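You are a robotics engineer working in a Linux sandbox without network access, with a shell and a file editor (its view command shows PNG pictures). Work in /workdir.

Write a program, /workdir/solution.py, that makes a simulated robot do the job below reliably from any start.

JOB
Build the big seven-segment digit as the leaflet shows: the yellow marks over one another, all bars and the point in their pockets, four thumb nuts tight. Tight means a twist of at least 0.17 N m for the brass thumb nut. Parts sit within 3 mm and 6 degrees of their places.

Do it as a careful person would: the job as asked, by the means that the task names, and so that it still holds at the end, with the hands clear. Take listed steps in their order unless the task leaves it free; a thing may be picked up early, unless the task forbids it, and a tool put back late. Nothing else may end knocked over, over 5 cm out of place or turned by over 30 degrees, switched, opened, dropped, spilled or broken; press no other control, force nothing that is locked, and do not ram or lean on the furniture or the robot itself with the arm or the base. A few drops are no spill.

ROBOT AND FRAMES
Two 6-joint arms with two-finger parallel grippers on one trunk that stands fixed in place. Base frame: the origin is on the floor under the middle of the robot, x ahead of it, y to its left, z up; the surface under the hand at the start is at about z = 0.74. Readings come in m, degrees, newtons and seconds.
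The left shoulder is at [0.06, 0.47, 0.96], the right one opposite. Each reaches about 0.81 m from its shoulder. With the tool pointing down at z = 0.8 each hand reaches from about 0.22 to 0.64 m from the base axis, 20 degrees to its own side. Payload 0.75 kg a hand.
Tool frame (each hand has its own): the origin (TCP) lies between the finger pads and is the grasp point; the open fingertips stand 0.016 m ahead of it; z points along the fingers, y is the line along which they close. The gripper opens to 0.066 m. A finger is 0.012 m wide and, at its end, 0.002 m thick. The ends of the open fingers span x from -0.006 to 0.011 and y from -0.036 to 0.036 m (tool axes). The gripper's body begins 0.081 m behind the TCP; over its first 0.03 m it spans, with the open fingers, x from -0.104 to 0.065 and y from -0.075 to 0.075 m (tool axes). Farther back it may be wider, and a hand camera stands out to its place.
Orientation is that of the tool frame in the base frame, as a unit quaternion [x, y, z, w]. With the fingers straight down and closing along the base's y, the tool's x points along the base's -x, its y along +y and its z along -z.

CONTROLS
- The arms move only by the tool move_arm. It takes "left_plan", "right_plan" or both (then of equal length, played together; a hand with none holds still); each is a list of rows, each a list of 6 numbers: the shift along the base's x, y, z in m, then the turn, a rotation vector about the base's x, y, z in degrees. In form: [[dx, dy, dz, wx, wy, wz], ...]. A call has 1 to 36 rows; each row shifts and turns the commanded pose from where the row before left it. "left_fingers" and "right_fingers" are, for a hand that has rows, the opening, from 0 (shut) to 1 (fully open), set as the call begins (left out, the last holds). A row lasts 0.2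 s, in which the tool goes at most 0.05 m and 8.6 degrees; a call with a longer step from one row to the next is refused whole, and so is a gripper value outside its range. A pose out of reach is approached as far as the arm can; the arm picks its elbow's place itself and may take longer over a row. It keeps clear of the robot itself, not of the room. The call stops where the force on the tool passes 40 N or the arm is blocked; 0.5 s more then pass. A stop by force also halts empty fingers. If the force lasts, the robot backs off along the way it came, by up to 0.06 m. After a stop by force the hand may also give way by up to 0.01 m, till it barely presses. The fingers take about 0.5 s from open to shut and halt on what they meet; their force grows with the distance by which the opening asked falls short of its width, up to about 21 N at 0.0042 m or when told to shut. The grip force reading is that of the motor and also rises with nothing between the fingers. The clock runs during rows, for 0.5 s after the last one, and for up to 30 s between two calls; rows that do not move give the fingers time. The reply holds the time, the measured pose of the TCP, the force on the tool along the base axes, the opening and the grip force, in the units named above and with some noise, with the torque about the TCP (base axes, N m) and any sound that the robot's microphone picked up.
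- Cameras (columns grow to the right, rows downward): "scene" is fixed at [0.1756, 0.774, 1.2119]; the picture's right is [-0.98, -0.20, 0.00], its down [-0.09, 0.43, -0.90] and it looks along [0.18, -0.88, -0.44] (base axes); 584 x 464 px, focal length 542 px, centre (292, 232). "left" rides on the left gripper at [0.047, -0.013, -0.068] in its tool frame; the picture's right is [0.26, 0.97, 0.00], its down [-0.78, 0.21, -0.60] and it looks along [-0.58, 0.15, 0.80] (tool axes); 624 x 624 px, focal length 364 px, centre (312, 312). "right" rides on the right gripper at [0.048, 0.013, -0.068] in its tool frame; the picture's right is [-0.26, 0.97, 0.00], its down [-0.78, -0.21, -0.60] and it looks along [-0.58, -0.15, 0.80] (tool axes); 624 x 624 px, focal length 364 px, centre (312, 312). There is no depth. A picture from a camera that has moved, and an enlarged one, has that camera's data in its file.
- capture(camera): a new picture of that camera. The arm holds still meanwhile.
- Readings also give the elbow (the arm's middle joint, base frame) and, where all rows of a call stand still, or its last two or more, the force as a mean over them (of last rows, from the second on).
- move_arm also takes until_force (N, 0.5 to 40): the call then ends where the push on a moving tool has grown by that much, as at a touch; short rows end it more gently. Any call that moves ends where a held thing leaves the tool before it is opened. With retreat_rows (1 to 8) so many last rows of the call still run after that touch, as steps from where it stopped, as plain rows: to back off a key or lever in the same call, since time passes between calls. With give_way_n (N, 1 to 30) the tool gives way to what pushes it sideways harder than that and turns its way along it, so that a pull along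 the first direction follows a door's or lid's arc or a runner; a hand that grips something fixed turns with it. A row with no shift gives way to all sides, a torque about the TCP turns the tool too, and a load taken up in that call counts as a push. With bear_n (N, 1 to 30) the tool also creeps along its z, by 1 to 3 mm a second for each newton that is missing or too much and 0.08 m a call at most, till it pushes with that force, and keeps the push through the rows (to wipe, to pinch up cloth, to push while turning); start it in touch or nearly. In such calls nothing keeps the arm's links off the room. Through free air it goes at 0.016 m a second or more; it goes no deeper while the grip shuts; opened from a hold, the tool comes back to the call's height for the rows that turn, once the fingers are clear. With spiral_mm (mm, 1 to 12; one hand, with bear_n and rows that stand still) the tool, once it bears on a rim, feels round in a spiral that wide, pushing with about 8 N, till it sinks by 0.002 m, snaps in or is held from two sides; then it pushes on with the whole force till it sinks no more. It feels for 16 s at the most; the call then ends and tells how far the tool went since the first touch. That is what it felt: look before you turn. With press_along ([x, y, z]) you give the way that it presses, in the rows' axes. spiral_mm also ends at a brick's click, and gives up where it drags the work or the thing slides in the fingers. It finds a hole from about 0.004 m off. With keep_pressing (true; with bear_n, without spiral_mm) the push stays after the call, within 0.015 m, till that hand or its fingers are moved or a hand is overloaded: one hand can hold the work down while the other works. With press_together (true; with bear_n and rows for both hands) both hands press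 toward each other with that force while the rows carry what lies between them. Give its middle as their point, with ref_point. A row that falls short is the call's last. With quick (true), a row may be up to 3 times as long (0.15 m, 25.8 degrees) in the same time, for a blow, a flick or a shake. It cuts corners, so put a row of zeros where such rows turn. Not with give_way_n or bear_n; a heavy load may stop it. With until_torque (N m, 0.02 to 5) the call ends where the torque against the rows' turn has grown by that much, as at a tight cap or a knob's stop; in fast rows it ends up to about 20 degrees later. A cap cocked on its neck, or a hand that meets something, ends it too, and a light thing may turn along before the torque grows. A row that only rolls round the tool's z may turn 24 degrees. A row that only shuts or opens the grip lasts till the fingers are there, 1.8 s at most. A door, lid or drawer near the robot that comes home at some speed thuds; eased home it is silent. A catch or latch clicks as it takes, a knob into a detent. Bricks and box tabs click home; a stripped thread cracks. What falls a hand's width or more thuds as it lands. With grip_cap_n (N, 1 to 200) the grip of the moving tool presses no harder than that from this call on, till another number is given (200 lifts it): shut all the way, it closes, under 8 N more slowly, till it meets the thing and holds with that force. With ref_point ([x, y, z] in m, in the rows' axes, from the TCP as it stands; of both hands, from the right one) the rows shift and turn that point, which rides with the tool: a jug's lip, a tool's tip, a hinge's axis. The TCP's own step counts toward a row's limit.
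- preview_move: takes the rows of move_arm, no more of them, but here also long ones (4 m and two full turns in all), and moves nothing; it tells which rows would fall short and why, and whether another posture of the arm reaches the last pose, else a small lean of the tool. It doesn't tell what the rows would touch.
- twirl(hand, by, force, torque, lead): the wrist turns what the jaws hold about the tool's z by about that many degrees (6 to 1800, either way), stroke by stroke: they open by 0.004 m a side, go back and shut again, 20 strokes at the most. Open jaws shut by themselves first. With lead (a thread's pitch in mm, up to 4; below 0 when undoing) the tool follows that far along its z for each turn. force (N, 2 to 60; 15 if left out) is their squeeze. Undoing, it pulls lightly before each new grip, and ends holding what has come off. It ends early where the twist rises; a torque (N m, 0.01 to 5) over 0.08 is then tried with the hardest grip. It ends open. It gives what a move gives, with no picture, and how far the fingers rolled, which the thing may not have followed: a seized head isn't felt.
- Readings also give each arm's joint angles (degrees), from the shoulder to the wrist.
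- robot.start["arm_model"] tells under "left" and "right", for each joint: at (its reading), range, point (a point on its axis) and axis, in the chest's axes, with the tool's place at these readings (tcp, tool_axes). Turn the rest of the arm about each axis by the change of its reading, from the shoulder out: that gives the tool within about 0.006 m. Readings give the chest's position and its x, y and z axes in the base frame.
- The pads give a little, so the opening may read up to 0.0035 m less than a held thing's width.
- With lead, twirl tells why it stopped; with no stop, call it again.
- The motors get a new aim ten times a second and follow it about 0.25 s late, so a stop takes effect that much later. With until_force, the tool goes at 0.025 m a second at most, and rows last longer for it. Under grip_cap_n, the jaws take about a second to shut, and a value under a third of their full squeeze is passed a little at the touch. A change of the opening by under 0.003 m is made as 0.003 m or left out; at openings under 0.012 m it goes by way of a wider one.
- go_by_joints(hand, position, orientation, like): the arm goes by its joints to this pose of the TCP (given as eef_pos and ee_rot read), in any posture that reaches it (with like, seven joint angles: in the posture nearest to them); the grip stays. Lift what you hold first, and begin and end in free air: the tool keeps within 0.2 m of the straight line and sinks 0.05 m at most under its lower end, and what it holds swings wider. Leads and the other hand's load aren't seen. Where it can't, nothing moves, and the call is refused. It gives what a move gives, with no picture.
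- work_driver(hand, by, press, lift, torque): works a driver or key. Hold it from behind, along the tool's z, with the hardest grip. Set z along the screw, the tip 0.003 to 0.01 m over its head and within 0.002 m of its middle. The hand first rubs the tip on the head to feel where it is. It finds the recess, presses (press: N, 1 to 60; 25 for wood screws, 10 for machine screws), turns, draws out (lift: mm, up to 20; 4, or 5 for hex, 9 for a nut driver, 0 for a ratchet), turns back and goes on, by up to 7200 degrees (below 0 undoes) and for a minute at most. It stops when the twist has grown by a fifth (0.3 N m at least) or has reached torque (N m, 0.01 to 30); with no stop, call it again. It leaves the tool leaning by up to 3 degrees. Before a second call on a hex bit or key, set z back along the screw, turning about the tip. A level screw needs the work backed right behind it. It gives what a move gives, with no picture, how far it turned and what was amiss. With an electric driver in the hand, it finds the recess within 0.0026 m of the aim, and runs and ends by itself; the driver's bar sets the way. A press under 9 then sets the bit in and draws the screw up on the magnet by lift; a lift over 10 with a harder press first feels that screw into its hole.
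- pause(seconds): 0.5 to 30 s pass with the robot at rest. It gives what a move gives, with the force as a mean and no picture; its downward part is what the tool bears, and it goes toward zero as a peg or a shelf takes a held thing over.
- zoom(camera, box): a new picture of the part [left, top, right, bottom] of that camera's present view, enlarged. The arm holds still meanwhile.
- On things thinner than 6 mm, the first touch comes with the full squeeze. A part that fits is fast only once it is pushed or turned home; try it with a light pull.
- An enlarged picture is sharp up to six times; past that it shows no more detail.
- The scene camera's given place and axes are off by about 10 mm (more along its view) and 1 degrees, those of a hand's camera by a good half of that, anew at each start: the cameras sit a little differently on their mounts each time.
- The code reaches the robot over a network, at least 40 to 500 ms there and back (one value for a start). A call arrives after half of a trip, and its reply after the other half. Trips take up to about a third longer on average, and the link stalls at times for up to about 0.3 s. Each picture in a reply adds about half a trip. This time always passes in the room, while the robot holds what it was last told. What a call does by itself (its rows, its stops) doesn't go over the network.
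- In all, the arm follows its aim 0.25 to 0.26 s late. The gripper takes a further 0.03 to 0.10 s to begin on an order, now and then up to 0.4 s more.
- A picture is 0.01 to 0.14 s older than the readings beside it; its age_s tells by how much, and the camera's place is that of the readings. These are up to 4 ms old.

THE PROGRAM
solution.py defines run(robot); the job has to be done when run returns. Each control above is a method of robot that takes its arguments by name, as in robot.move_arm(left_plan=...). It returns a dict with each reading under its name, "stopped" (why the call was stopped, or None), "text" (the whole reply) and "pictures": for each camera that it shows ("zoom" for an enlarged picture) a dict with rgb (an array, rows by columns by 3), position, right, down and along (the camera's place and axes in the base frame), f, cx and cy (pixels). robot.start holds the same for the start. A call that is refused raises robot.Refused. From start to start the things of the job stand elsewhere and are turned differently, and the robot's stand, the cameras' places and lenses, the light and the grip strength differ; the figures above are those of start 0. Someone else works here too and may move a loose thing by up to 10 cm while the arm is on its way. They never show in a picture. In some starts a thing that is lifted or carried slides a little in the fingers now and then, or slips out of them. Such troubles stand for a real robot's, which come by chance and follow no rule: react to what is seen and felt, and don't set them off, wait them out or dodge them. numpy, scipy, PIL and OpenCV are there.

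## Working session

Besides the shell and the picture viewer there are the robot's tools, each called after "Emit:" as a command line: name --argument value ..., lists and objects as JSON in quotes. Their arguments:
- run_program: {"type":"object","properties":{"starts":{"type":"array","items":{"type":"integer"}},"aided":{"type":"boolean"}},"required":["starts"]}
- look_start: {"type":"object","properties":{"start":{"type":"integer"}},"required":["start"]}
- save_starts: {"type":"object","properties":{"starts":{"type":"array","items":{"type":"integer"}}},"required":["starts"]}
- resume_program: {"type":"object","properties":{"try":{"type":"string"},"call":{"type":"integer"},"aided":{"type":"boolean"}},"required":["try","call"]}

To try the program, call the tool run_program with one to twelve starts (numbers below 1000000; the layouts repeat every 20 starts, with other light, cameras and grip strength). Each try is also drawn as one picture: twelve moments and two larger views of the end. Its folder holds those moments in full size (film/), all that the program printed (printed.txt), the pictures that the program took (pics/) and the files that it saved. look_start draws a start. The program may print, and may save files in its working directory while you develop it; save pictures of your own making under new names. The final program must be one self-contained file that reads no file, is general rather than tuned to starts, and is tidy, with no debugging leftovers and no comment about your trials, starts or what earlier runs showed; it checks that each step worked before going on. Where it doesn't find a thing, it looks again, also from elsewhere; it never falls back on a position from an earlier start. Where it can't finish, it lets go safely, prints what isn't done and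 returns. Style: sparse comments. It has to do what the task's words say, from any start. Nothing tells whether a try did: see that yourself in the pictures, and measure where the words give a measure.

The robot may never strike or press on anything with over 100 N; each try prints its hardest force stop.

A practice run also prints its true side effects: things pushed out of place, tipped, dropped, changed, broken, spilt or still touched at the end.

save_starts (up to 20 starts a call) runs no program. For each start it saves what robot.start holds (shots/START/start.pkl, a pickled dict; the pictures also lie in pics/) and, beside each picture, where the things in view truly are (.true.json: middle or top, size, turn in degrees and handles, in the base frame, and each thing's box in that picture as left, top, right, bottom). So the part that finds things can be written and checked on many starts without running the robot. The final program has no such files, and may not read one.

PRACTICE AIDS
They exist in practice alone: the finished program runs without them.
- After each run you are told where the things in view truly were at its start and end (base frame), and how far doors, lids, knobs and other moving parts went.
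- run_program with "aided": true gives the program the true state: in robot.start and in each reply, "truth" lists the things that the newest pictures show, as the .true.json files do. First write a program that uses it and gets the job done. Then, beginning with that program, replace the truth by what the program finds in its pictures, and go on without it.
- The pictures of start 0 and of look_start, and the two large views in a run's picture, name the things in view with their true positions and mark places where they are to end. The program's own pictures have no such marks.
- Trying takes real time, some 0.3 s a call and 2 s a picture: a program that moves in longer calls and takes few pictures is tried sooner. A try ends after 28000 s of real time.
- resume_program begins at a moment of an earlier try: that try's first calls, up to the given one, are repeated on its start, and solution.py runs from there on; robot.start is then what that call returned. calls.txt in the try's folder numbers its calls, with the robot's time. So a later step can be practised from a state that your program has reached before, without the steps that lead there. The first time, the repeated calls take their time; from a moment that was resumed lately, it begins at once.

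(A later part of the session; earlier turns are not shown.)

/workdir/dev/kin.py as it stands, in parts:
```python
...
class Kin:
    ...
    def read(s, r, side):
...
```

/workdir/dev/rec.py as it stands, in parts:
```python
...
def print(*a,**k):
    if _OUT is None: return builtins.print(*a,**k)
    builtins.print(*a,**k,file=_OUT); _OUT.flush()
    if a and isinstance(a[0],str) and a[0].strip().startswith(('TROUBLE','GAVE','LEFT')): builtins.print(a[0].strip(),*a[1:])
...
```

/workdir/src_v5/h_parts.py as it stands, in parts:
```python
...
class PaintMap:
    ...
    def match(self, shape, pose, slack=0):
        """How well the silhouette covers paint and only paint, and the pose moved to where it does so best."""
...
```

```bash
cd /workdir && awk '/^spacer|^lamp board|TROUBLE|^reflector/{print} /^bar/{exit}' runs/040_start626/out.txt | cut -c1-700; cat src/l_carry.py
```

```text
spacer [92.0, 48.0] c59 left final 3.0 tilt 0 38,37 pick s0.82 [0.0 0.3 0.1 -0.2 -0.3 -0.3] err [1.1 -0.3 0.4 -0.3 -0.5 -0.5] w13.2/20
spacer [92.0, -48.0] c103 left relay 5.8 tilt 0 0,0 pick s0.85 [-0.2 -0.2 0.3 0.2 0.3 0.1] err [-0.3 -0.2 0.3 0.3 0.0 -0.0] w13.2/21
spacer [92.0, -48.0] c130 right final 2.7 tilt 0 30,30 pick s0.99 [0.2 0.3 0.9 0.2 0.1 0.1] err [-0.8 0.8 0.5 0.2 -0.1 -0.1] w13.9/21
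spacer [-92.0, 48.0] c179 left final 0.0 tilt 0 0,0 pick s0.81 [0.7 0.4 0.5 -0.2 0.2 0.2] err [0.6 -0.4 0.9 -0.0 -0.4 -0.0] w13.4/21
spacer [-92.0, -48.0] c246 left final 1.0 tilt 0 22,22 pick s0.72 [0.0 -0.4 0.1 0.3 -0.0 -0.0] err [0.3 -0.3 -0.6 0.0 -0.2 -0.3] w13.3/21
lamp board [0.0, 0.0] c288 left final 1.3 tilt 0 22,23 base s0.87 n148 [-0.3 -0.2 -0.5 0.1 0.1 0.0] pick s0.95 [-0.4 0.3 -0.2 0.1 -0.1 -0.0] err [0.4 -0.4 -0.5 0.1 -0.4 0.4] w13.4/21
TROUBLE the left arm stopped (stopped in row 8 (left hand): the held thing left the tool; the comm c301 
lamp board [0.0, 0.0] c318 left final 2.5 tilt 0 22,22 base s0.88 n151 [0.3 0.3 0.1 0.0 0.0 0.0] pick s0.96 [0.3 -0.1 -0.1 0.1 -0.3 -0.0] err [0.1 -0.2 1.1 -0.1 -0.4 0.7] w13.4/21
TROUBLE the left arm stopped (stopped in row 11 (left hand): the held thing left the tool; the com c356 
lamp board [0.0, 0.0] c375 right final 1.3 tilt 0 15,15 base s0.72 n23 [1.9 4.9 0.1 -0.1 0.0 1.5] pick s0.96 [-0.1 0.1 0.3 -0.0 0.2 0.1] err [0.8 0.5 0.1 -0.1 0.2 1.0] w13.4/21
TROUBLE the lamp board does not go down c606 
lamp board [0.0, 0.0] c621 right final 1.3 tilt 0 15,15 base s0.00 n0 [0.0 0.0 0.1 -0.0 -0.0 0.0] pick s0.93 [0.2 0.1 0.3 0.1 -0.0 0.0] err [0.9 0.7 0.4 0.3 0.1 0.3] w13.4/21
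TROUBLE the lamp board does not go down c825 
lamp board [0.0, 0.0] c842 left final 5.5 tilt 0 22,22 base s0.00 n0 [0.0 0.0 0.1 -0.0 -0.0 0.0] pick s0.90 [-0.1 0.2 -0.4 0.1 -0.3 0.0] err [-0.6 0.2 0.2 -0.1 -0.2 0.8] w13.4/21
TROUBLE the lamp board does not go down c1023 
lamp board [0.0, 0.0] c1046 left relay 5.1 tilt 0 8,8 pick s0.93 [0.4 0.2 0.1 -0.1 -0.2 0.1] err [-0.2 0.3 0.3 -0.1 -0.2 -0.2] w13.4/21
lamp board [0.0, 0.0] c1071 left relay 5.1 tilt 0 8,8 pick s0.94 [-0.1 0.2 -0.3 -0.0 -0.2 0.1] err [0.4 -0.0 -0.7 -0.1 -0.4 -0.1] w13.4/21
lamp board [0.0, 0.0] c1097 left relay 5.1 tilt 0 8,8 pick s0.93 [-0.1 0.6 0.2 -0.1 -0.1 0.0] err [0.7 -0.2 -0.8 -0.1 -0.4 -0.3] w13.4/21
lamp board [0.0, 0.0] c1123 left relay 5.1 tilt 0 8,8 pick s0.93 [-0.0 0.1 -0.0 -0.1 -0.2 0.0] err [1.0 -0.4 -0.2 -0.2 -0.4 -0.1] w13.4/21
lamp board [0.0, 0.0] c1148 left relay 5.1 tilt 0 8,8 pick s0.93 [-0.0 0.3 -0.2 -0.1 -0.1 0.0] err [0.5 -0.2 0.3 -0.4 -0.4 -0.1] w13.4/21
lamp board [0.0, 0.0] c1176 left relay 5.1 tilt 0 8,8 pick s0.92 [-0.5 0.4 -0.5 -0.1 -0.1 0.1] err [0.7 -0.4 0.9 -0.2 -0.6 -0.1] w13.4/21
lamp board [0.0, 0.0] c1203 left relay 5.1 tilt 0 8,8 pick s0.93 [-0.1 0.1 -0.1 -0.1 -0.1 0.0] err [-0.7 0.1 -0.6 -0.1 0.0 -0.4] w13.4/21
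lamp board [0.0, 0.0] c1231 left relay 5.1 tilt 0 8,8 pick s0.94 [0.1 0.3 -0.1 -0.1 -0.2 0.0] err [0.1 -0.3 0.2 -0.3 -0.1 -0.1] w13.4/21
lamp board [0.0, 0.0] c1258 left relay 5.1 tilt 0 8,8 pick s0.93 [0.1 0.3 0.2 -0.1 -0.1 0.1] err [0.8 -0.5 1.9 -0.2 -0.4 -0.0] w13.4/21
lamp board [0.0, 0.0] c1289 left relay 5.1 tilt 0 8,8 pick s0.93 [-0.2 0.2 -0.1 -0.1 -0.1 0.1] err [0.5 -1.1 -0.5 -0.4 -0.3 -0.1] w13.4/21
lamp board [0.0, 0.0] c1315 left relay 5.1 tilt 0 8,8 pick s0.94 [-0.0 0.2 -0.1 -0.1 -0.1 0.0] err [0.7 -0.3 -0.4 -0.5 -0.3 0.1] w13.4/21
TROUBLE the left arm stopped (stopped in row 7 (left hand): the held thing left the tool; the comm c1325 
lamp board [0.0, 0.0] c1341 left final 4.1 tilt 0 22,22 base s0.86 n147 [0.0 0.1 -0.1 -0.0 0.0 -0.0] pick s0.95 [0.2 -0.2 0.2 0.1 -0.2 -0.1] err [-0.9 0.4 -0.8 -0.1 -0.0 0.3] w13.4/21
reflector [0.0, 0.0] c1379 right final 1.0 tilt 0 15,15 base s0.94 n308 [-0.7 0.5 0.7 0.0 0.0 0.1] pick s0.98 [-0.1 0.2 -0.3 0.1 -0.0 0.0] err [-0.8 0.2 -0.4 0.3 0.7 1.1] w21.7/21


# Per shape: the rims that it may meet, as heights over its seat, and how far apart it tries them.
RIMS = {SPACER: [(56, 0.6), (42.7, 0.25)], BOARD: [(36, 0.6), (22.7, 0.25)], REFLECTOR: [(33.6, 0.6), (20.3, 0.25)],
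        BAR: [(10, 0.6)], POINT: [(10, 0.6)], NUT: [(7.5, 0.6)]}
SHAPE_LEVERS = {BAR: (0.04, 0.04, 0.03), BOARD: (0.06, 0.1, 0.1), REFLECTOR: (0.06, 0.1, 0.1)}


def hover_of(shape):
    return (RIMS[shape][0][0] + 24) * MM


class Carrier(Workplace):
    """Picks things up and puts them down."""

    def examine(self, thing):
        """Looks closely at a thing's place; gives the thing as it lies now, with the picture."""
        large = thing.shape in PLATES
        picture = self.look(thing.middle, 0.26) if large else self.look(thing.middle, 0.15, 0.06)
        if picture:
            self.observe(picture, [kin(thing.shape)])
        self.world.forget(thing)
        near = [other for other in self.world.loose(thing.shape) if large or norm(other.middle - thing.middle) < 0.015]
        if not near:
            raise Trouble('the ' + thing.shape.name + ' is not where it was')
        return near[0], picture

    def pick(self, thing, plan, earlier):
        hand, shape = self.use(plan.hand), thing.shape
        hand.open_wide()
        hand.travel(hand.solve(moved(thing.pose @ plan.grasp, EZ * HOVER)))
        picture = hand.snap(thing.middle, shape.radius + 0.015)
        others = self.world.solids(thing)
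        fit = Fit(shape, [picture], thing.pose, (2, 2, 1, 1, 1, 2), FINE, others)
        print(f'pick s{fit.support:.2f}', E6(gap(fit.pose, thing.pose)), end=' ')  #dbg
        if fit.support < 0.5 or norm(gap(fit.pose, thing.pose)[:3]) > 0.005:
            self.world.forget(thing)
            raise Trouble('the ' + shape.name + ' has moved')
        thing.pose = Fit(shape, [picture, earlier], thing.pose, (2, 2, 1.5, 0.5, 0.5, 2), FINE[1:], others).pose
        hand.fingers(plan.width + 0.012)
        goal = thing.pose @ plan.grasp
        hand.sink(goal, FINGERTIP, 0.0, 1.2 * MM)
        print('err', E6(hand.error(goal, FINGERTIP)), end=' ')  #dbg
        if hand.height(goal, FINGERTIP) > 3.5 * MM:
            raise Trouble('the fingers met something above the ' + shape.name)
        hand.fingers(0)
        print(f'w{hand.width * 1e3:.1f}/{hand.squeeze:.0f}')  #dbg
        if abs(hand.width + MM - plan.width) > 0.003:
            raise Trouble('the ' + shape.name + ' was missed')
        grip, pinched = inv(hand.pose) @ thing.pose, apply(plan.grasp, FINGERTIP)
        rotation = aligning(grip[:3, :3] @ plan.grasp[:3, 1], EY) @ grip[:3, :3]
        hand.held, hand.grip = thing, frame(apply(grip, pinched) * (1, 0, 1) - rotation @ pinched, rotation)
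        hand.origin = hand.pose
        hand.lift(HOVER)
        if shape in PLATES:
            self.check_grip(hand)

    def check_grip(self, hand):
        """Measures how the load sits in the fingers, where it may have slid or swung; gives the picture."""
        thing = hand.held
        if hand.width < 0.006:
            raise Trouble('the ' + thing.shape.name + ' slipped out')
        picture, others = hand.snap(), self.world.solids(thing)
        tool = picture.tool

        def attempt(slide, swing):
            pivot = tool @ frame(FINGERTIP - EZ * 3 * MM)
            guess = moved(pivot @ frame(rotation=turn(EY, swing)) @ inv(pivot) @ tool @ hand.grip, -EZ * slide * MM)
            return Fit(thing.shape, [picture], guess, (1, 0.5, 1, 1, 1.2, 1), FINE, others, tool[:3, :3])
        fit = attempt(0, 0)
        for doubtful, swings in ((0.75, (-12, -6, 0, 6, 12)), (0.6, (-40, -30, -20, 20, 30, 40))):
            if fit.support < doubtful:
                other = max((attempt(slide, swing) for slide in (-4, 0, 3, 6) for swing in swings), key=lambda fit: fit.support)
                fit = other if other.support > max(fit.support + 0.15, 0.6) else fit
        print(f'  grip s{fit.support:.2f} n{fit.matches:.0f}', E6(gap(inv(tool) @ fit.pose, hand.grip)), end=' ')  #dbg
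        hand.grip, thing.pose = inv(tool) @ fit.pose, fit.pose
        return picture

    def aim(self, hand, seat):
        """The tool pose that puts the load on its seat, and the middle of the load's underside in the tool's frame."""
        goal, shape = self.world.base @ seat @ inv(hand.grip), hand.held.shape
        depth = -((shape.corners - shape.middle) @ seat[2, :3]).min()
        return goal, apply(hand.grip, shape.middle) - goal[2, :3] * depth

    def lower(self, hand, seat, rims, attempt):
        """Takes the load down to its seat, past these rims; tells whether it got there."""
        thing = hand.held
        levers, large = SHAPE_LEVERS.get(thing.shape, LEVERS), thing.shape in PLATES
        for height, spread in rims:
            if not hand.pass_rim(*self.aim(hand, seat), height * MM, spread * MM, levers, range(4 * attempt, 4 * attempt + 8)):
                return False
            print('|', end='')  #dbg
            if large:
                before = hand.grip
                self.check_grip(hand)
                if norm(gap(hand.grip, before)[3:]) > np.radians(1.2):
                    return False
        goal, at = self.aim(hand, seat)
        if rims:
            hand.sink(goal, at, 0.012, 3 * MM, levers, True)
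        else:
            hand.sink(goal, at, 0.004, 1.2 * MM, levers)
        for _ in range(4):
            if hand.sink(goal, at, 0.0005, 3 * MM, levers, True) or hand.height(goal, at) < 3 * MM or not rims:
                break
            hand.ease(goal, at, 1.5 * MM, levers)
            print('~', end='')  #dbg
        print('in', E6(hand.error(goal, at)), end='')  #dbg
        if rims and thing.shape is SPACER:
            return hand.height(goal, at) < 0.02
        self.check_grip(hand)
        error = hand.error(*self.aim(hand, seat))
        print('off', E6(error), end=' ')  #dbg
        return -error[2] < 3.2 * MM and norm(error[:2]) < 3.5 * MM and norm(error[3:5]) < np.radians(1.5 if large else 9)

    def release(self, hand, rise):
        hand.held.pose = hand.pose @ hand.grip
        hand.fingers(hand.width + 0.012)
        hand.held = None
        hand.lift(rise)

    def deliver(self, plan):
        """Brings the load to the plan's goal and lets go of it there."""
        hand, world, thing = plan.hand, self.world, plan.hand.held
        seat, rims = inv(world.base) @ plan.goal, RIMS[thing.shape] if plan.final else []
        hover = hover_of(thing.shape) if plan.final else 0.04
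        for attempt in range(3 if plan.final else 2):
            hand.travel(hand.solve(moved(self.aim(hand, seat)[0], EZ * hover)))
            picture = self.check_grip(hand)
            if plan.final:
                self.check_base(picture)
            goal, at = self.aim(hand, seat)
            slid = gap(inv(hand.grip), plan.grasp)
            if norm(slid[:3]) > 0.005 or norm(slid[3:]) > 0.15:
                if not np.isfinite(strain(hand, goal[None])[0]) or world.gauge(Outline(hand.width + 0.012), thing)(goal) < -MM:
                    raise Trouble('the ' + thing.shape.name + ' has slid too far in the fingers')
            if self.lower(hand, seat, rims, attempt):
                thing.seat = seat if plan.final else None
                self.release(hand, hover if thing.shape is SPACER else HOVER)
                world.put_base(world.base)
                return
            print('\n  again', end='')  #dbg
            hand.lift(hover - hand.height(goal, at))
        world.failures.append(plan.goal[:3, 3])
        raise Trouble('the ' + thing.shape.name + ' does not go down')

    def put_back(self, hand):
        """Sets the load down where it was taken from or, if there is no way back, right below."""
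        goal = hand.origin
        try:
            hand.travel(hand.solve(moved(goal, EZ * HOVER)))
        except Trouble:
            goal = moved(hand.pose, EZ * (goal[2, 3] - hand.pose[2, 3]))
        with contextlib.suppress(Trouble):
            hand.sink(goal, FINGERTIP, 0.0, 2 * MM)
        self.release(hand, HOVER)
```

```bash
cd /workdir && awk '/^lamp board/{p=1} p{print} /c1097/{exit}' runs/040_start626/out.txt | cut -c1-520; cat src/k_sight.py
```

```text
lamp board [0.0, 0.0] c288 left final 1.3 tilt 0 22,23 base s0.87 n148 [-0.3 -0.2 -0.5 0.1 0.1 0.0] pick s0.95 [-0.4 0.3 -0.2 0.1 -0.1 -0.0] err [0.4 -0.4 -0.5 0.1 -0.4 0.4] w13.4/21

TROUBLE the left arm stopped (stopped in row 8 (left hand): the held thing left the tool; the comm c301 
base s0.91 n213 [0.0 -0.0 -0.2 0.0 -0.0 0.0] sits s0.10 n38 [-0.7 1.0 -3.4 -1.5 -3.2 -0.7] 
lamp board [0.0, 0.0] c318 left final 2.5 tilt 0 22,22 base s0.88 n151 [0.3 0.3 0.1 0.0 0.0 0.0] pick s0.96 [0.3 -0.1 -0.1 0.1 -0.3 -0.0] err [0.1 -0.2 1.1 -0.1 -0.4 0.7] w13.4/21
  grip s0.89 n148 [-0.1 -0.1 -0.5 0.8 0.1 -0.4]   grip s0.88 n145 [0.0 0.0 -0.0 0.0 0.1 0.0] base s0.00 n0 [0.0 0.0 0.1 -0.0 -0.0 0.0] |  grip s0.91 n146 [-2.6 0.1 5.7 0.2 0.9 0.3] [-0.2 -0.6,0.8]|  grip s0.92 n147 [-0.3 -0.3 -0.4 0.6 -1.1 0.1] 
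  again  grip s0.67 n119 [-2.4 3.5 6.1 -9.3 -3.7 -3.5] base s0.00 n0 [0.0 0.0 0.1 -0.0 -0.0 0.0] 
TROUBLE the left arm stopped (stopped in row 11 (left hand): the held thing left the tool; the com c356 
sits s0.86 n337 [-3.1 2.6 0.4 0.1 0.0 -0.9] sits s0.85 n345 [-3.2 2.5 0.7 0.1 0.1 -0.9] 
lamp board [0.0, 0.0] c375 right final 1.3 tilt 0 15,15 base s0.72 n23 [1.9 4.9 0.1 -0.1 0.0 1.5] pick s0.96 [-0.1 0.1 0.3 -0.0 0.2 0.1] err [0.8 0.5 0.1 -0.1 0.2 1.0] w13.4/21
  grip s0.88 n153 [0.9 -1.7 3.8 4.9 -1.1 -0.9]   grip s0.94 n159 [-1.5 0.8 -0.6 -2.9 -2.6 0.8] base s0.00 n0 [0.0 0.0 0.1 -0.0 -0.0 0.0] [0.4 -0.1,-0.8][0.5 0.2,-0.2][0.4 -0.2,-0.8][0.3 0.8,-1.0][0.1 -0.2,-1.0][-0.0 0.8,-1.9][-0.1 -0.5,-0.4][-0.4 1.0,-0.4]
  again  grip s0.91 n153 [0.3 0.2 -1.1 -0.5 0.6 0.0] base s0.00 n0 [0.0 0.0 0.1 -0.0 -0.0 0.0] [0.7 -0.2,-0.5][0.2 0.0,-0.7][-0.1 0.1,-0.1][-0.3 1.6,-0.9][-0.2 0.2,-0.5][-0.6 -0.8,-0.0][-0.4 2.8,-0.8][-0.5 -0.1,0.4]
  again  grip s0.91 n153 [0.1 0.0 -1.1 -0.1 -0.2 0.1] base s0.00 n0 [0.0 0.0 0.1 -0.0 -0.0 0.0] [0.6 0.2,-0.7][0.1 0.1,-0.7][0.1 0.6,-0.6][-0.2 -0.0,-0.6][-0.2 -0.9,-1.0][-0.1 1.4,-2.1][-0.6 -1.0,0.3][-0.6 0.9,-2.3]
  again
TROUBLE the lamp board does not go down c606 

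lamp board [0.0, 0.0] c621 right final 1.3 tilt 0 15,15 base s0.00 n0 [0.0 0.0 0.1 -0.0 -0.0 0.0] pick s0.93 [0.2 0.1 0.3 0.1 -0.0 0.0] err [0.9 0.7 0.4 0.3 0.1 0.3] w13.4/21
  grip s0.97 n145 [-0.6 -0.2 -0.2 0.1 -0.3 -0.3]   grip s0.95 n143 [0.0 -0.0 -0.0 -0.0 -0.0 -0.0] base s0.00 n0 [0.0 0.0 0.1 -0.0 -0.0 0.0] [0.2 -1.0,-0.2][0.6 -0.9,-1.2][0.6 -0.5,-0.8][0.3 -0.7,-0.8][0.5 -0.0,-0.4][0.4 -0.5,-0.7][0.4 -0.5,-0.7][0.3 -0.8,-0.8]
  again  grip s0.95 n141 [0.2 0.0 -0.3 -0.2 0.1 0.3] base s0.00 n0 [0.0 0.0 0.1 -0.0 -0.0 0.0] [0.4 -1.0,-0.4][0.7 -1.0,-0.8][0.3 -0.6,-1.3][0.1 0.0,-0.8][0.7 -0.8,-0.8][0.2 -0.9,-1.1][0.1 -0.3,-0.7][0.2 -0.6,-0.4]
  again  grip s0.93 n137 [-0.0 -0.0 -0.6 0.1 0.5 -0.0] base s0.00 n0 [0.0 0.0 0.1 -0.0 -0.0 0.0] [0.6 -0.4,-0.8][0.4 -0.5,-0.1][1.0 -0.2,-0.4][0.7 -0.5,-0.3][0.4 0.2,-0.6][0.5 -0.1,-0.9][0.3 -0.6,-0.9][0.6 -0.3,-0.6]
  again
TROUBLE the lamp board does not go down c825 

lamp board [0.0, 0.0] c842 left final 5.5 tilt 0 22,22 base s0.00 n0 [0.0 0.0 0.1 -0.0 -0.0 0.0] pick s0.90 [-0.1 0.2 -0.4 0.1 -0.3 0.0] err [-0.6 0.2 0.2 -0.1 -0.2 0.8] w13.4/21
  grip s0.93 n153 [-1.1 -0.2 -0.8 0.9 0.1 -0.3]   grip s0.90 n147 [-0.0 -0.0 0.0 -0.0 0.1 0.0] base s0.00 n0 [0.0 0.0 0.1 -0.0 -0.0 0.0] [-0.6 -1.0,1.3][-0.7 -1.1,0.8][-0.8 -1.5,1.6][-1.3 -0.5,1.3][-0.8 -1.6,0.8][-0.9 -0.2,0.9][-1.3 -1.2,1.1][-1.3 -1.7,-0.3]
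  again  grip s0.89 n146 [0.4 -0.0 -0.9 0.0 -0.5 0.5] base s0.00 n0 [0.0 0.0 0.1 -0.0 -0.0 0.0] [-0.3 -1.6,1.9][-0.3 -1.1,1.5][-0.7 -1.3,1.6][-0.6 -1.7,1.2][-0.4 -1.2,1.9][-0.9 -2.4,0.7][-0.9 -1.3,1.4][-1.2 -0.3,3.1]
  again  grip s0.89 n146 [0.2 0.0 -0.6 0.0 -0.0 -0.2] base s0.00 n0 [0.0 0.0 0.1 -0.0 -0.0 0.0] [-0.3 -1.8,2.2][-0.7 -2.6,1.1][-0.5 -1.9,1.5][-0.8 -1.5,1.9][-0.8 -3.7,-0.6][-0.9 -0.9,1.8][-1.1 -1.6,1.8][-1.1 -2.0,0.6]
  again
TROUBLE the lamp board does not go down c1023 
  grip s0.89 n147 [0.0 0.1 -0.8 0.1 -1.1 0.0] in [0.3 0.1 -0.2 -0.1 -0.0 -0.1]  grip s0.95 n156 [0.0 0.0 -0.1 0.0 0.0 0.0] off [0.3 0.1 -0.3 -0.0 0.0 -0.1] base s0.85 n217 [-0.0 -0.0 -0.3 -0.0 0.0 -0.0] 
lamp board [0.0, 0.0] c1046 left relay 5.1 tilt 0 8,8 pick s0.93 [0.4 0.2 0.1 -0.1 -0.2 0.1] err [-0.2 0.3 0.3 -0.1 -0.2 -0.2] w13.4/21
  grip s0.92 n139 [-0.1 -0.2 0.3 -0.2 -0.0 0.2]   grip s0.95 n144 [0.0 -0.0 -0.0 0.0 0.0 0.0] in [-0.2 0.2 -0.5 -0.3 0.0 -0.1]  grip s0.96 n147 [-0.0 -0.0 0.0 0.0 -0.0 -0.0] off [-0.2 0.2 -0.5 -0.3 0.0 -0.1] 
lamp board [0.0, 0.0] c1071 left relay 5.1 tilt 0 8,8 pick s0.94 [-0.1 0.2 -0.3 -0.0 -0.2 0.1] err [0.4 -0.0 -0.7 -0.1 -0.4 -0.1] w13.4/21
  grip s0.94 n146 [0.1 -0.2 0.2 -0.3 -0.2 0.0]   grip s0.94 n146 [0.0 -0.0 0.0 -0.0 0.0 -0.0] in [-0.1 -0.2 -0.7 -0.2 -0.1 0.0]  grip s0.93 n144 [-0.0 0.0 0.0 0.0 -0.0 -0.0] off [-0.1 -0.2 -0.7 -0.1 -0.1 0.0] 
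lamp board [0.0, 0.0] c1097 left relay 5.1 tilt 0 8,8 pick s0.93 [-0.1 0.6 0.2 -0.1 -0.1 0.0] err [0.7 -0.2 -0.8 -0.1 -0.4 -0.3] w13.4/21


GROUPS = ((SPACER,), (NUT,), (BAR, POINT))
LOOKOUTS = [(-0.08, 0.32), (0.08, 0.32), (0, 0.41)]
SEARCH_GRID = [(x, y, 0) for x in (-0.08, 0.06, 0.18) for y in (-0.41, -0.28, -0.14, 0, 0.14, 0.28, 0.41)]


def kin(shape):
    return next((shapes for shapes in GROUPS if shape in shapes), (shape,))


def levelled(pose, z):
    return frame(np.r_[pose[:2, 3], z], turn(EZ, yaw_of(pose)))


class Workplace:
    """Both hands and what they know of the work."""

    def __init__(self, robot):
        self.robot, self.world = robot, World()
        self.hands = [Hand(robot, side, self.world) for side in ('left', 'right')]

    def use(self, hand):
        for other in self.hands:
            if other is not hand:
                other.park()
        return hand

    def nearest_hands(self, point):
        return sorted(self.hands, key=lambda hand: norm(hand.shoulder - point))

    def first_views(self):
        for hand in self.hands:
            yield hand.placed(hand.lens)
        for x, y in itertools.product((0.42, 0.3, 0.52), (0, 0.12, -0.12, 0.25, -0.25)):
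            hand = self.use(self.nearest_hands(np.array([x, y + MM, TRAY]))[0])
            q, oblique = hand.viewpoints(np.array([x, y, TRAY]), 0.37, orientations(range(-60, 61, 20), range(-20, 11, 10)))
            if len(q):
                hand.travel(q[np.argmax(oblique)])
                yield hand.snap()

    def find_base(self):
        for picture in self.first_views():
            fit = plates_in(picture, (BASE,), (-0.036, -0.012, 0.012, 0.036, 0.06)).get(BASE)
            if fit:
                self.world.things.append(Thing(BASE, levelled(fit.pose, TRAY)))
                self.world.things[0].seat = np.eye(4)
                return
        raise Trouble('the base is nowhere to be seen')

    def varied_views(self, hand):
        """Joint positions that show the plates, each as unlike those before as can be."""
        room, turned = self.world.gauge(hand.outline()), orientations(range(-180, 180, 30), (-30, 0, 30), (-25, 0, 25))
        targets = apply(self.world.base, [(0, 0, 0.01), (0, 0.12 * hand.sign, 0.01)])
        views = np.array([q for target in targets for q in hand.viewpoints(target, 0.25, turned)[0]
                          if hand.pose_at(q)[2, 3] > 0.885 and room(hand.pose_at(q)) > 0.028])
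        scaled = views * (1, 2, 1.5, 1.5, 1.5, 0.6)
        chosen = [np.argmin(np.abs(views[:, 3:] - (0, 1.2, 0)).sum(1))]
        while len(chosen) < 16:
            chosen.append(np.argmax(np.min([np.linalg.norm(scaled - scaled[k], axis=1) for k in chosen], axis=0)))
        return views[chosen]

    def calibrate(self, hand):
        """Learns how the arm and its camera differ from their readings, from pictures of the plates."""
        views, pictures, sightings = self.varied_views(self.use(hand)), [], []
        second = hand is not self.hands[0]
        plates = {thing.shape: thing.pose for thing in self.world.all(*PLATES) if second}
        for batch in (views[:8], views[8:12], views[12:]):
            for q in sorted(batch, key=lambda q: q[5]):
                hand.travel(q)
                pictures.append(hand.snap())
                for shape, fit in plates_in(pictures[-1], PLATES).items():
                    sightings.append(Sighting(pictures[-1], fit))
                    plates.setdefault(shape, fit.pose)
            if BASE not in plates or len({id(sighting.q) for sighting in sightings}) < 6:
                continue
            misfit = calibrate(hand, sightings, plates, second, False)
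            for reaches in (COARSE[1:], FINE):
                views_now = [hand.placed(picture.data, picture.q, picture.width) for picture in pictures]
                fits = [(picture, Fit(shape, [picture], pose, (5, 5, 5, 1.5, 1.5, 1.5), reaches))
                        for picture in views_now for shape, pose in plates.items()]
                refined = [Sighting(picture, fit) for picture, fit in fits if fit.support > 0.6 and fit.matches > 70]
                misfit = calibrate(hand, refined, plates, second, True) if len(refined) > 7 else [99]
            print('calibration', hand.side, len(misfit), np.median(misfit).round(1), np.max(misfit).round(1))  #dbg
            if np.median(misfit) < 3:
                self.world.forget(*self.world.all(*PLATES))
                self.world.things += [Thing(shape, pose) for shape, pose in plates.items()]
                self.world.all(BASE)[0].seat = np.eye(4)
                face = apply(self.world.base, raised(circle(0, 0, 35), 12))
                hand.balance(np.median(np.concatenate([picture.colours_at(face) for picture in views_now]), axis=0), BASE_TINT)
                return
        raise Trouble('the ' + hand.side + ' camera could not be calibrated')

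    def plate_in(self, picture, shape):
        """A plate's pose, found by its mark or else near where it was; None if the picture does not show it."""
        marked = list(plates_in(picture, (shape,)).values())
        for guess in marked + self.world.all(shape):
            fit = Fit(shape, [picture], guess.pose, (6, 6, 4, 2, 2, 3), COARSE[1:], self.world.solids(*self.world.all(shape)))
            if fit.support > 0.7 and fit.matches > 70:
                return fit.pose
        return None

    def observe(self, picture, groups=GROUPS):
        """Brings the list of loose things up to date with a picture."""
        world = self.world
        carried = [hand.held for hand in self.hands]
        for shapes in groups:
            if shapes[0] in PLATES:
                found = [Thing(shapes[0], pose) for pose in [self.plate_in(picture, shapes[0])] if pose is not None]
            else:
                found = [Thing(fit.shape, fit.pose) for fit in parts_in(world, picture, shapes)]
            for old in world.loose(*shapes):
                replaced = any(new.shape in PLATES or norm(new.middle - old.middle) < 0.012 for new in found)
                if old not in carried and (replaced or in_view(picture, old, 1.6, world.solids(old))):
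                    world.forget(old)
            world.things += found

    def look(self, target, distance, radius=None, hands=None, unlike=None):
        for hand in hands or self.nearest_hands(target):
            if not hand.held:
                hand.open_wide()
            picture = self.use(hand).look(target, distance, radius, unlike)
            if picture:
                return picture
        return None

    def survey(self, hand):
        for x, y in LOOKOUTS:
            picture = self.look(apply(self.world.base, (x, y * hand.sign, 0)), 0.29, hands=[hand])
            if picture:
                self.observe(picture)

    def search(self, shape, near, wanted, views):
        """Looks around a place, and ever farther from it, till so many loose things of this shape are known."""
        spots = [near] + sorted(apply(self.world.base, SEARCH_GRID), key=lambda spot: norm(spot - near))
        for spot, distance in [(spot, distance) for distance in (0.28, 0.19) for spot in spots][:views]:
            if len(self.world.loose(shape)) >= wanted:
                return
            picture = self.look(spot, distance)
            if picture:
                self.observe(picture, [kin(shape)])

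    def check_base(self, picture):
        """Measures the place of what is built so far; tells whether the picture showed enough of it."""
        world, plate = self.world, self.world.topmost
        beneath = [thing for thing in world.all(*PLATES, SPACER) if thing.seat is not None and plate.shape is not BASE]
        others = world.solids(*beneath, plate)
        guess = levelled(world.base, TRAY) @ plate.seat
        fit = Fit(plate.shape, [picture], guess, (1.5, 1.5, 0.4, 0.15, 0.15, 0.4), FINE, others)
        if 0 < fit.support < 0.7:
            wider = Fit(plate.shape, [picture], guess, (5, 5, 0.4, 0.15, 0.15, 1.5), COARSE[1:] + FINE[1:], others)
            fit = wider if wider.support > max(fit.support + 0.12, 0.7) else fit
        print(f'base s{fit.support:.2f} n{fit.matches:.0f}', E6(gap(fit.pose, plate.pose)), end=' ')  #dbg
        if fit.support > 0.6 and fit.matches > 25:
            world.put_base(fit.pose @ inv(plate.seat))
            return True
        if fit.support < 0.4 and fit.matches > 80 * fit.support > 0:
            raise Trouble('the base has moved')
        return False

    def relocate_base(self):
        """Finds what is built so far anew; tells whether it did."""
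        plate = self.world.topmost
        for distance in (0.26, 0.33, 0.2):
            picture = self.look(plate.middle, distance)
            pose = picture and self.plate_in(picture, plate.shape)
            if pose is not None:
                self.world.put_base(levelled(pose @ inv(plate.seat), TRAY))
                self.check_base(picture)
                return True
        return False

    def prepare(self):
        for hand in self.hands:
            hand.synchronise()
        if not self.world.things:
            self.find_base()
        for hand in self.hands:
            if not hand.calibrated:
                self.calibrate(hand)
                hand.calibrated = True
            self.survey(hand)
```

View /workdir/runs/040_start626/film.png

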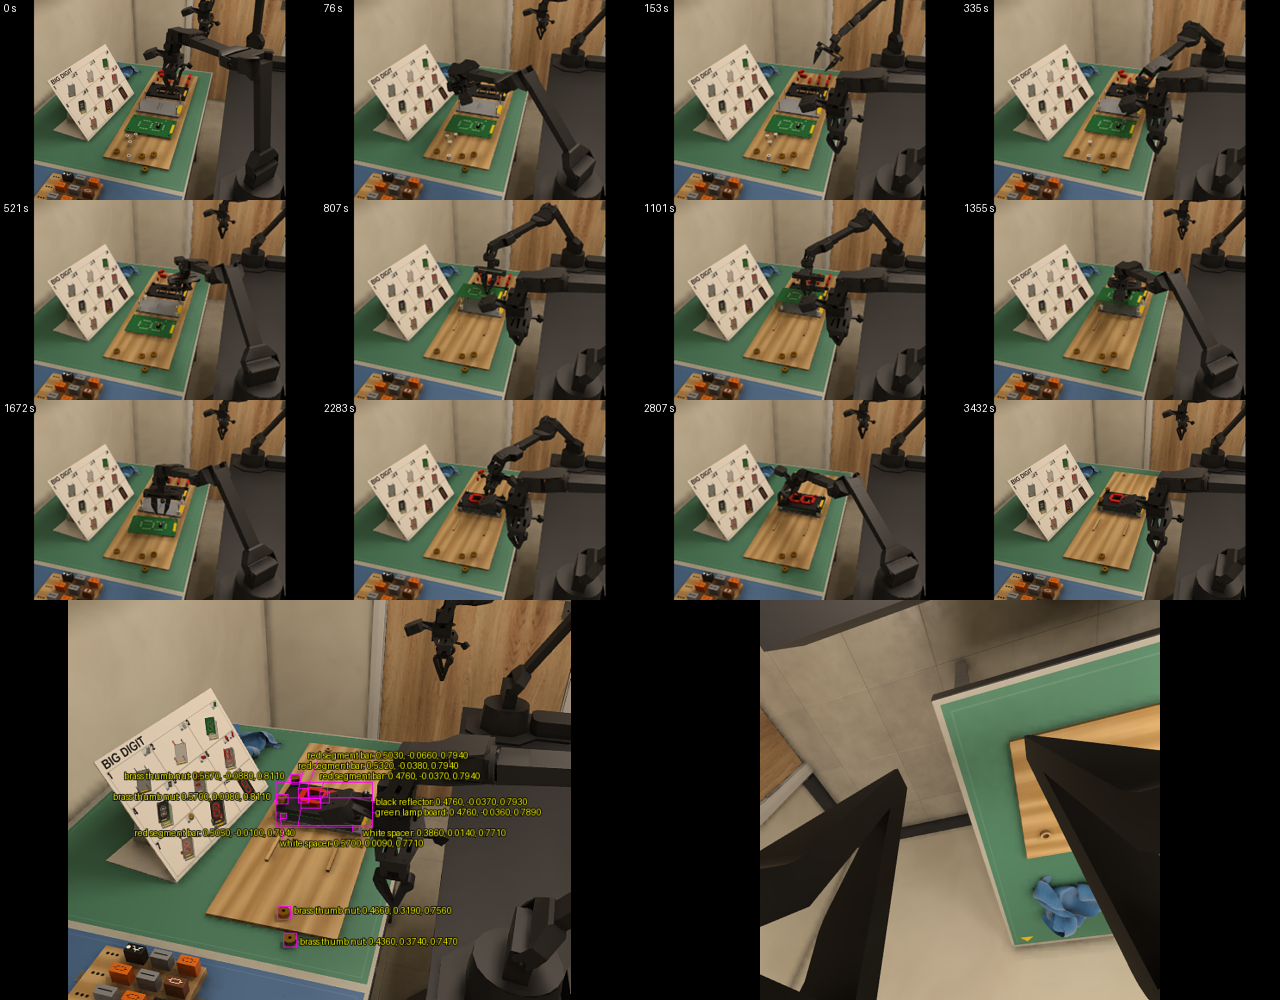

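```bash
cd /workdir
python3 - <<'E'
import glob,re
n=0
for d in sorted(glob.glob('runs/0[34][3790]_*')):
    try: t=open(d+'/out.txt').read()
    except: continue
    blocks=re.split(r'\n(?=(?:spacer|lamp board|reflector|bar|point|nut|decimal point) \[)',t)
    legs={}
    for b in blocks:
        h=b.split('\n')[0]
        m=re.match(r'(.*?\]) c\d+ (\w+) (\w+) (\S+)',h)
        if not m: continue
        legs.setdefault(m.group(1),[]).append(m.group(3)[0])
        if b.startswith(('lamp','reflector')):
            n+=1
            if ('again' in b or 'TROUBLE' in b) and '626' not in d: print(d[5:],re.sub(r'\s+',' ',re.sub(r'(pick|err) .*?\]','',b))[:900],'\n')
    for k,v in legs.items():
        if v.count('r')>2: print('RELAYS',d[5:],k,''.join(v))
print(n,'plate legs')
E
```

```text
033_start301 reflector [0.0, 0.0] c402 right final 0.2 tilt 0 7,8 base s0.96 n308 [0.2 -1.0 0.2 -0.1 -0.0 0.0] w21.5/33 grip s0.98 n176 [0.1 0.0 -0.4 -0.4 0.2 0.1] grip s0.97 n185 [-0.8 -0.0 3.2 0.2 0.1 0.0] base s0.00 n0 [0.0 -0.0 -0.4 0.1 0.1 0.0] | grip s0.98 n186 [0.1 -0.1 -0.0 0.1 0.1 0.3] | grip s0.96 n179 [0.2 -0.3 -0.3 2.0 0.5 0.2] again grip s0.98 n185 [-0.3 -0.3 0.2 2.5 -7.5 -1.1] base s0.00 n0 [0.0 -0.0 -0.4 0.1 0.1 0.0] | grip s0.97 n181 [0.2 0.1 0.0 -0.5 0.9 0.4] | grip s0.97 n182 [0.1 0.0 0.0 -0.2 0.2 0.1] in [0.6 0.0 -1.2 0.1 0.2 -0.1] grip s0.98 n184 [0.0 -0.0 0.0 -0.0 -0.2 0.1] off [0.6 0.0 -1.2 0.3 0.2 0.1] sits s0.97 n305 [-0.3 -0.3 0.0 0.1 0.0 -0.1] checkpoint step3 call 447  

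033_start304 reflector [0.0, 0.0] c332 right final 1.5 tilt 0 15,15 base s0.96 n287 [-0.7 0.9 0.4 0.0 -0.0 0.3] w21.6/27 grip s0.98 n154 [-0.2 0.1 0.3 -0.1 0.1 -0.2] grip s0.98 n154 [0.0 -0.0 0.0 -0.0 0.0 -0.0] base s0.00 n0 [-0.0 0.0 -0.3 -0.0 -0.0 0.0] | grip s0.97 n154 [0.2 0.3 -0.4 -2.5 0.4 -0.9] again grip s0.98 n156 [-0.0 0.0 0.0 0.1 0.0 0.1] base s0.00 n0 [-0.0 0.0 -0.3 -0.0 -0.0 0.0] | grip s0.98 n155 [-0.0 -0.0 -0.0 -0.0 -0.0 0.1] | grip s0.99 n156 [0.0 -0.0 -0.0 0.0 0.0 0.1] in [-0.7 0.0 -9.7 -0.4 -0.0 0.1] grip s0.99 n156 [-0.0 -0.0 -0.0 0.1 -0.0 0.1] off [-0.7 0.1 -9.8 -0.4 -0.2 0.2] again grip s0.96 n152 [-0.4 -0.5 0.1 4.0 -6.7 0.5] base s0.00 n0 [-0.0 0.0 -0.3 -0.0 -0.0 0.0] [-0.9 0.3,-0.0]| grip s0.98 n154 [0.1 0.1 0.0 -0.9 1.0 -0.0] again TROUBLE the reflector does not go down c384 grip s0.98 n155 [0.1 0.1 0.1 -0.4 0.9 -0.4] in [0.6 0.0 0.3 -0.1 -0.0 -0.0] grip s0.98 n155 [0.0 -0.0 0. 

033_start305 reflector [0.0, 0.0] c379 right final 0.0 tilt 0 0,0 base s0.95 n303 [0.4 -0.1 -0.0 -0.1 -0.1 0.3] w21.6/21 grip s0.98 n175 [0.2 0.5 -0.1 -0.4 0.2 -0.3] grip s0.97 n172 [0.0 0.0 -0.0 0.0 -0.0 -0.0] base s0.00 n0 [-0.0 -0.0 -0.1 0.1 -0.1 -0.0] | grip s0.97 n173 [-0.0 -0.0 -0.0 0.0 0.0 0.0] | grip s0.98 n170 [-0.0 -0.2 -0.3 1.8 -0.3 -0.0] again grip s0.98 n173 [-0.1 0.0 0.2 -0.4 -5.0 0.1] base s0.00 n0 [-0.0 -0.0 -0.1 0.1 -0.1 -0.0] | grip s0.98 n174 [0.0 0.0 0.0 -0.1 0.4 0.0] | grip s0.98 n175 [0.1 0.0 -0.0 -0.2 0.1 0.2] in [-0.1 0.4 0.1 -0.0 -0.1 -0.1] grip s0.98 n175 [0.1 0.0 -0.1 -0.2 0.1 0.2] off [-0.1 0.4 0.0 -0.1 0.0 0.2] sits s0.99 n287 [-0.4 -0.3 -0.1 -0.0 0.0 -0.1] checkpoint step3 call 427  

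033_start308 lamp board [0.0, 0.0] c230 left final 0.1 tilt 0 8,7 base s0.85 n138 [-0.4 0.5 0.3 -0.1 0.1 -0.1] w13.5/24 grip s0.94 n138 [0.9 -0.0 0.1 -0.2 -0.2 0.5] grip s0.91 n134 [-0.0 0.0 -0.0 0.0 0.1 -0.1] base s0.00 n0 [0.0 0.0 -0.4 0.1 -0.3 -0.0] [0.0 -0.5,1.5]| grip s0.92 n136 [-0.0 -0.0 -0.1 0.2 0.5 -0.1] [0.2 -0.5,0.8]| grip s0.93 n131 [-0.2 0.4 0.7 -1.8 -0.0 -0.3] again grip s0.93 n139 [0.1 0.2 1.4 -0.6 -3.6 0.4] base s0.00 n0 [0.0 0.0 -0.4 0.1 -0.3 -0.0] | grip s0.93 n135 [-0.0 -0.1 0.1 0.1 0.0 -0.1] [0.1 -0.2,0.6][0.2 -0.4,0.6]| grip s0.93 n139 [-0.1 -0.1 -0.2 0.4 -0.0 -0.2] in [0.3 0.6 -1.2 0.3 -0.1 0.0] grip s0.94 n140 [-0.1 -0.0 -0.1 0.2 -0.1 -0.1] off [0.2 0.4 -1.3 0.2 0.1 -0.2] sits s0.98 n237 [-0.4 -0.2 0.2 -0.2 -0.1 0.2] checkpoint step2 call 293  

033_start315 lamp board [0.0, 0.0] c372 right final 4.5 tilt 0 38,38 base s0.91 n167 [1.3 -0.5 -0.2 -0.0 -0.1 -0.1] w13.3/30 grip s0.94 n176 [1.2 -0.7 0.4 0.2 -0.3 -0.7] grip s0.90 n169 [-0.0 -0.0 -0.0 0.0 -0.0 0.1] base s0.00 n0 [0.0 0.0 -0.3 -0.1 -0.0 0.0] | grip s0.91 n167 [-0.1 -0.0 0.0 0.0 -0.1 0.1] | grip s0.93 n170 [-0.4 -0.2 0.7 1.3 -0.0 0.8] again grip s0.90 n174 [0.2 -0.0 0.4 0.5 0.1 -0.3] base s0.00 n0 [0.0 0.0 -0.3 -0.1 -0.0 0.0] | grip s0.91 n172 [0.1 0.0 -0.1 -0.2 0.1 -0.1] | grip s0.93 n170 [-0.1 -0.0 0.1 0.2 -0.5 -0.1] in [0.4 -0.8 -1.1 0.6 -0.1 0.3] grip s0.96 n176 [0.1 0.0 -0.1 -0.2 0.1 -0.1] off [0.4 -0.8 -1.3 0.5 0.1 0.3] sits s0.97 n227 [-0.3 0.3 0.1 -0.0 0.0 -0.4] checkpoint step2 call 426  

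037_start517 reflector [0.0, 0.0] c347 right final 1.5 tilt 0 15,15 base s0.94 n322 [-0.2 0.4 -0.5 0.1 -0.1 0.2] w21.6/27 grip s0.94 n176 [-0.9 0.6 -0.3 -0.3 0.1 0.2] grip s0.95 n178 [-0.0 -0.0 -0.0 -0.0 0.0 -0.0] base s0.00 n0 [0.0 0.0 0.3 -0.1 0.0 -0.0] [-1.4 -1.3,-0.6][-1.9 -1.2,-0.7]| grip s0.94 n179 [0.1 0.3 -0.6 -3.1 -0.3 -1.3] again grip s0.94 n180 [0.0 -0.0 0.1 0.4 0.6 0.2] base s0.00 n0 [0.0 0.0 0.3 -0.1 0.0 -0.0] | grip s0.94 n177 [0.1 -0.1 -0.0 1.2 0.4 0.1] again grip s0.95 n177 [-0.1 -0.1 0.0 1.7 -1.7 -0.4] base s0.00 n0 [0.0 0.0 0.3 -0.1 0.0 -0.0] [-0.7 -0.4,0.1]| grip s0.95 n176 [0.0 -0.0 -0.1 0.1 0.3 0.3] | grip s0.93 n173 [-0.0 -0.0 -0.0 -0.1 -0.0 -0.0] in [-0.1 1.3 -1.0 0.1 -0.4 0.1] grip s0.95 n176 [-0.0 0.0 0.0 0.0 -0.0 0.0] off [-0.1 1.3 -0.9 0.1 -0.4 0.1] sits s0.96 n292 [-0.1 -0.8 -0.1 0.2 0.1 -0.1] checkpoint step3 call 414  

037_start518 reflector [0.0, 0.0] c342 right final 2.0 tilt 0 15,15 base s0.97 n298 [0.4 -0.1 0.0 0.0 0.1 0.1] w21.7/25 grip s0.98 n166 [-0.2 -0.2 0.0 -0.2 0.0 0.2] grip s0.97 n164 [0.0 -0.0 0.0 0.0 -0.0 -0.0] base s0.00 n0 [0.0 -0.0 -0.1 0.0 0.0 0.0] [-0.7 -1.6,-1.3][-0.4 -1.1,-1.3]| grip s0.98 n165 [0.0 -0.0 -0.1 -0.1 0.4 0.3] | grip s0.98 n165 [0.0 0.0 -0.0 0.1 0.1 0.2] ~~~~in [0.6 -0.5 -9.8 0.2 -0.0 -0.1] grip s0.99 n165 [-0.0 -0.0 -0.2 0.1 0.2 0.4] off [0.6 -0.5 -9.9 0.0 -0.2 0.3] again grip s0.98 n172 [-0.1 -0.1 0.3 0.8 -4.9 -0.1] base s0.00 n0 [0.0 -0.0 -0.1 0.0 0.0 0.0] | grip s0.99 n173 [0.0 -0.0 0.0 -0.0 0.0 0.0] | grip s0.99 n170 [-0.0 0.0 -0.0 -0.2 -0.2 0.1] in [0.7 -0.1 -0.0 0.4 -0.0 0.2] grip s0.99 n171 [0.0 -0.0 -0.0 0.0 0.2 0.0] off [0.7 -0.1 -0.0 0.3 -0.1 0.2] sits s0.99 n273 [0.1 0.4 -0.0 0.1 -0.0 -0.2] checkpoint step3 call 407  

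039_start630 reflector [0.0, 0.0] c415 right final 1.8 tilt 0 15,15 base s0.98 n308 [-0.3 -0.4 -0.4 -0.1 0.0 -0.0] w21.6/33 grip s0.99 n170 [0.6 -0.0 -0.0 -0.2 0.1 0.1] grip s0.98 n169 [-0.0 -0.0 0.0 0.0 -0.0 -0.1] base s0.00 n0 [0.0 -0.0 -0.0 0.1 0.0 0.0] | grip s0.97 n165 [0.0 -0.2 -0.3 1.7 0.0 0.1] again grip s0.96 n165 [-0.1 -0.1 0.2 1.0 -3.8 -0.4] base s0.00 n0 [0.0 -0.0 -0.0 0.1 0.0 0.0] | grip s0.96 n165 [0.1 0.0 0.0 -0.1 0.5 0.0] | grip s0.95 n164 [0.1 0.0 0.0 -0.2 0.1 0.0] in [0.9 -0.1 -0.7 0.5 0.4 0.0] grip s0.96 n165 [0.1 -0.0 -0.0 0.2 0.6 0.1] off [0.9 -0.2 -0.8 -0.1 0.2 0.0] sits s0.97 n283 [-0.9 -0.3 0.1 0.1 -0.0 0.0] checkpoint step3 call 463  

RELAYS 040_start626 lamp board [0.0, 0.0] fffffrrrrrrrrrrrf
040_start715 lamp board [0.0, 0.0] c319 right final 4.4 tilt 0 38,38 base s0.90 n168 [1.2 -0.1 -0.2 0.0 -0.1 -0.1] w13.2/33 grip s0.94 n178 [1.1 -0.3 1.0 0.3 -0.2 -0.5] grip s0.93 n174 [-0.0 -0.0 0.1 0.1 -0.0 0.0] base s0.00 n0 [0.0 0.0 -0.3 -0.1 -0.1 0.0] | grip s0.93 n171 [0.1 0.0 -0.1 -0.2 0.2 -0.1] | grip s0.95 n172 [-0.2 -0.0 -0.2 0.2 -2.2 -0.2] again grip s0.92 n183 [-0.8 -0.4 1.2 1.9 -2.5 0.8] base s0.00 n0 [0.0 0.0 -0.3 -0.1 -0.1 0.0] | grip s0.92 n177 [0.1 0.1 -0.1 -0.3 0.2 -0.1] | grip s0.94 n175 [0.4 0.2 -0.3 -0.6 0.4 -0.5] in [0.9 0.0 -0.5 0.2 0.0 -0.0] grip s0.95 n175 [0.1 0.0 -0.0 -0.1 0.2 -0.1] off [0.8 -0.0 -0.6 0.1 0.2 -0.0] sits s0.99 n232 [-0.6 -0.2 0.1 0.0 0.0 -0.0] checkpoint step2 call 368  

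118 plate legs
```

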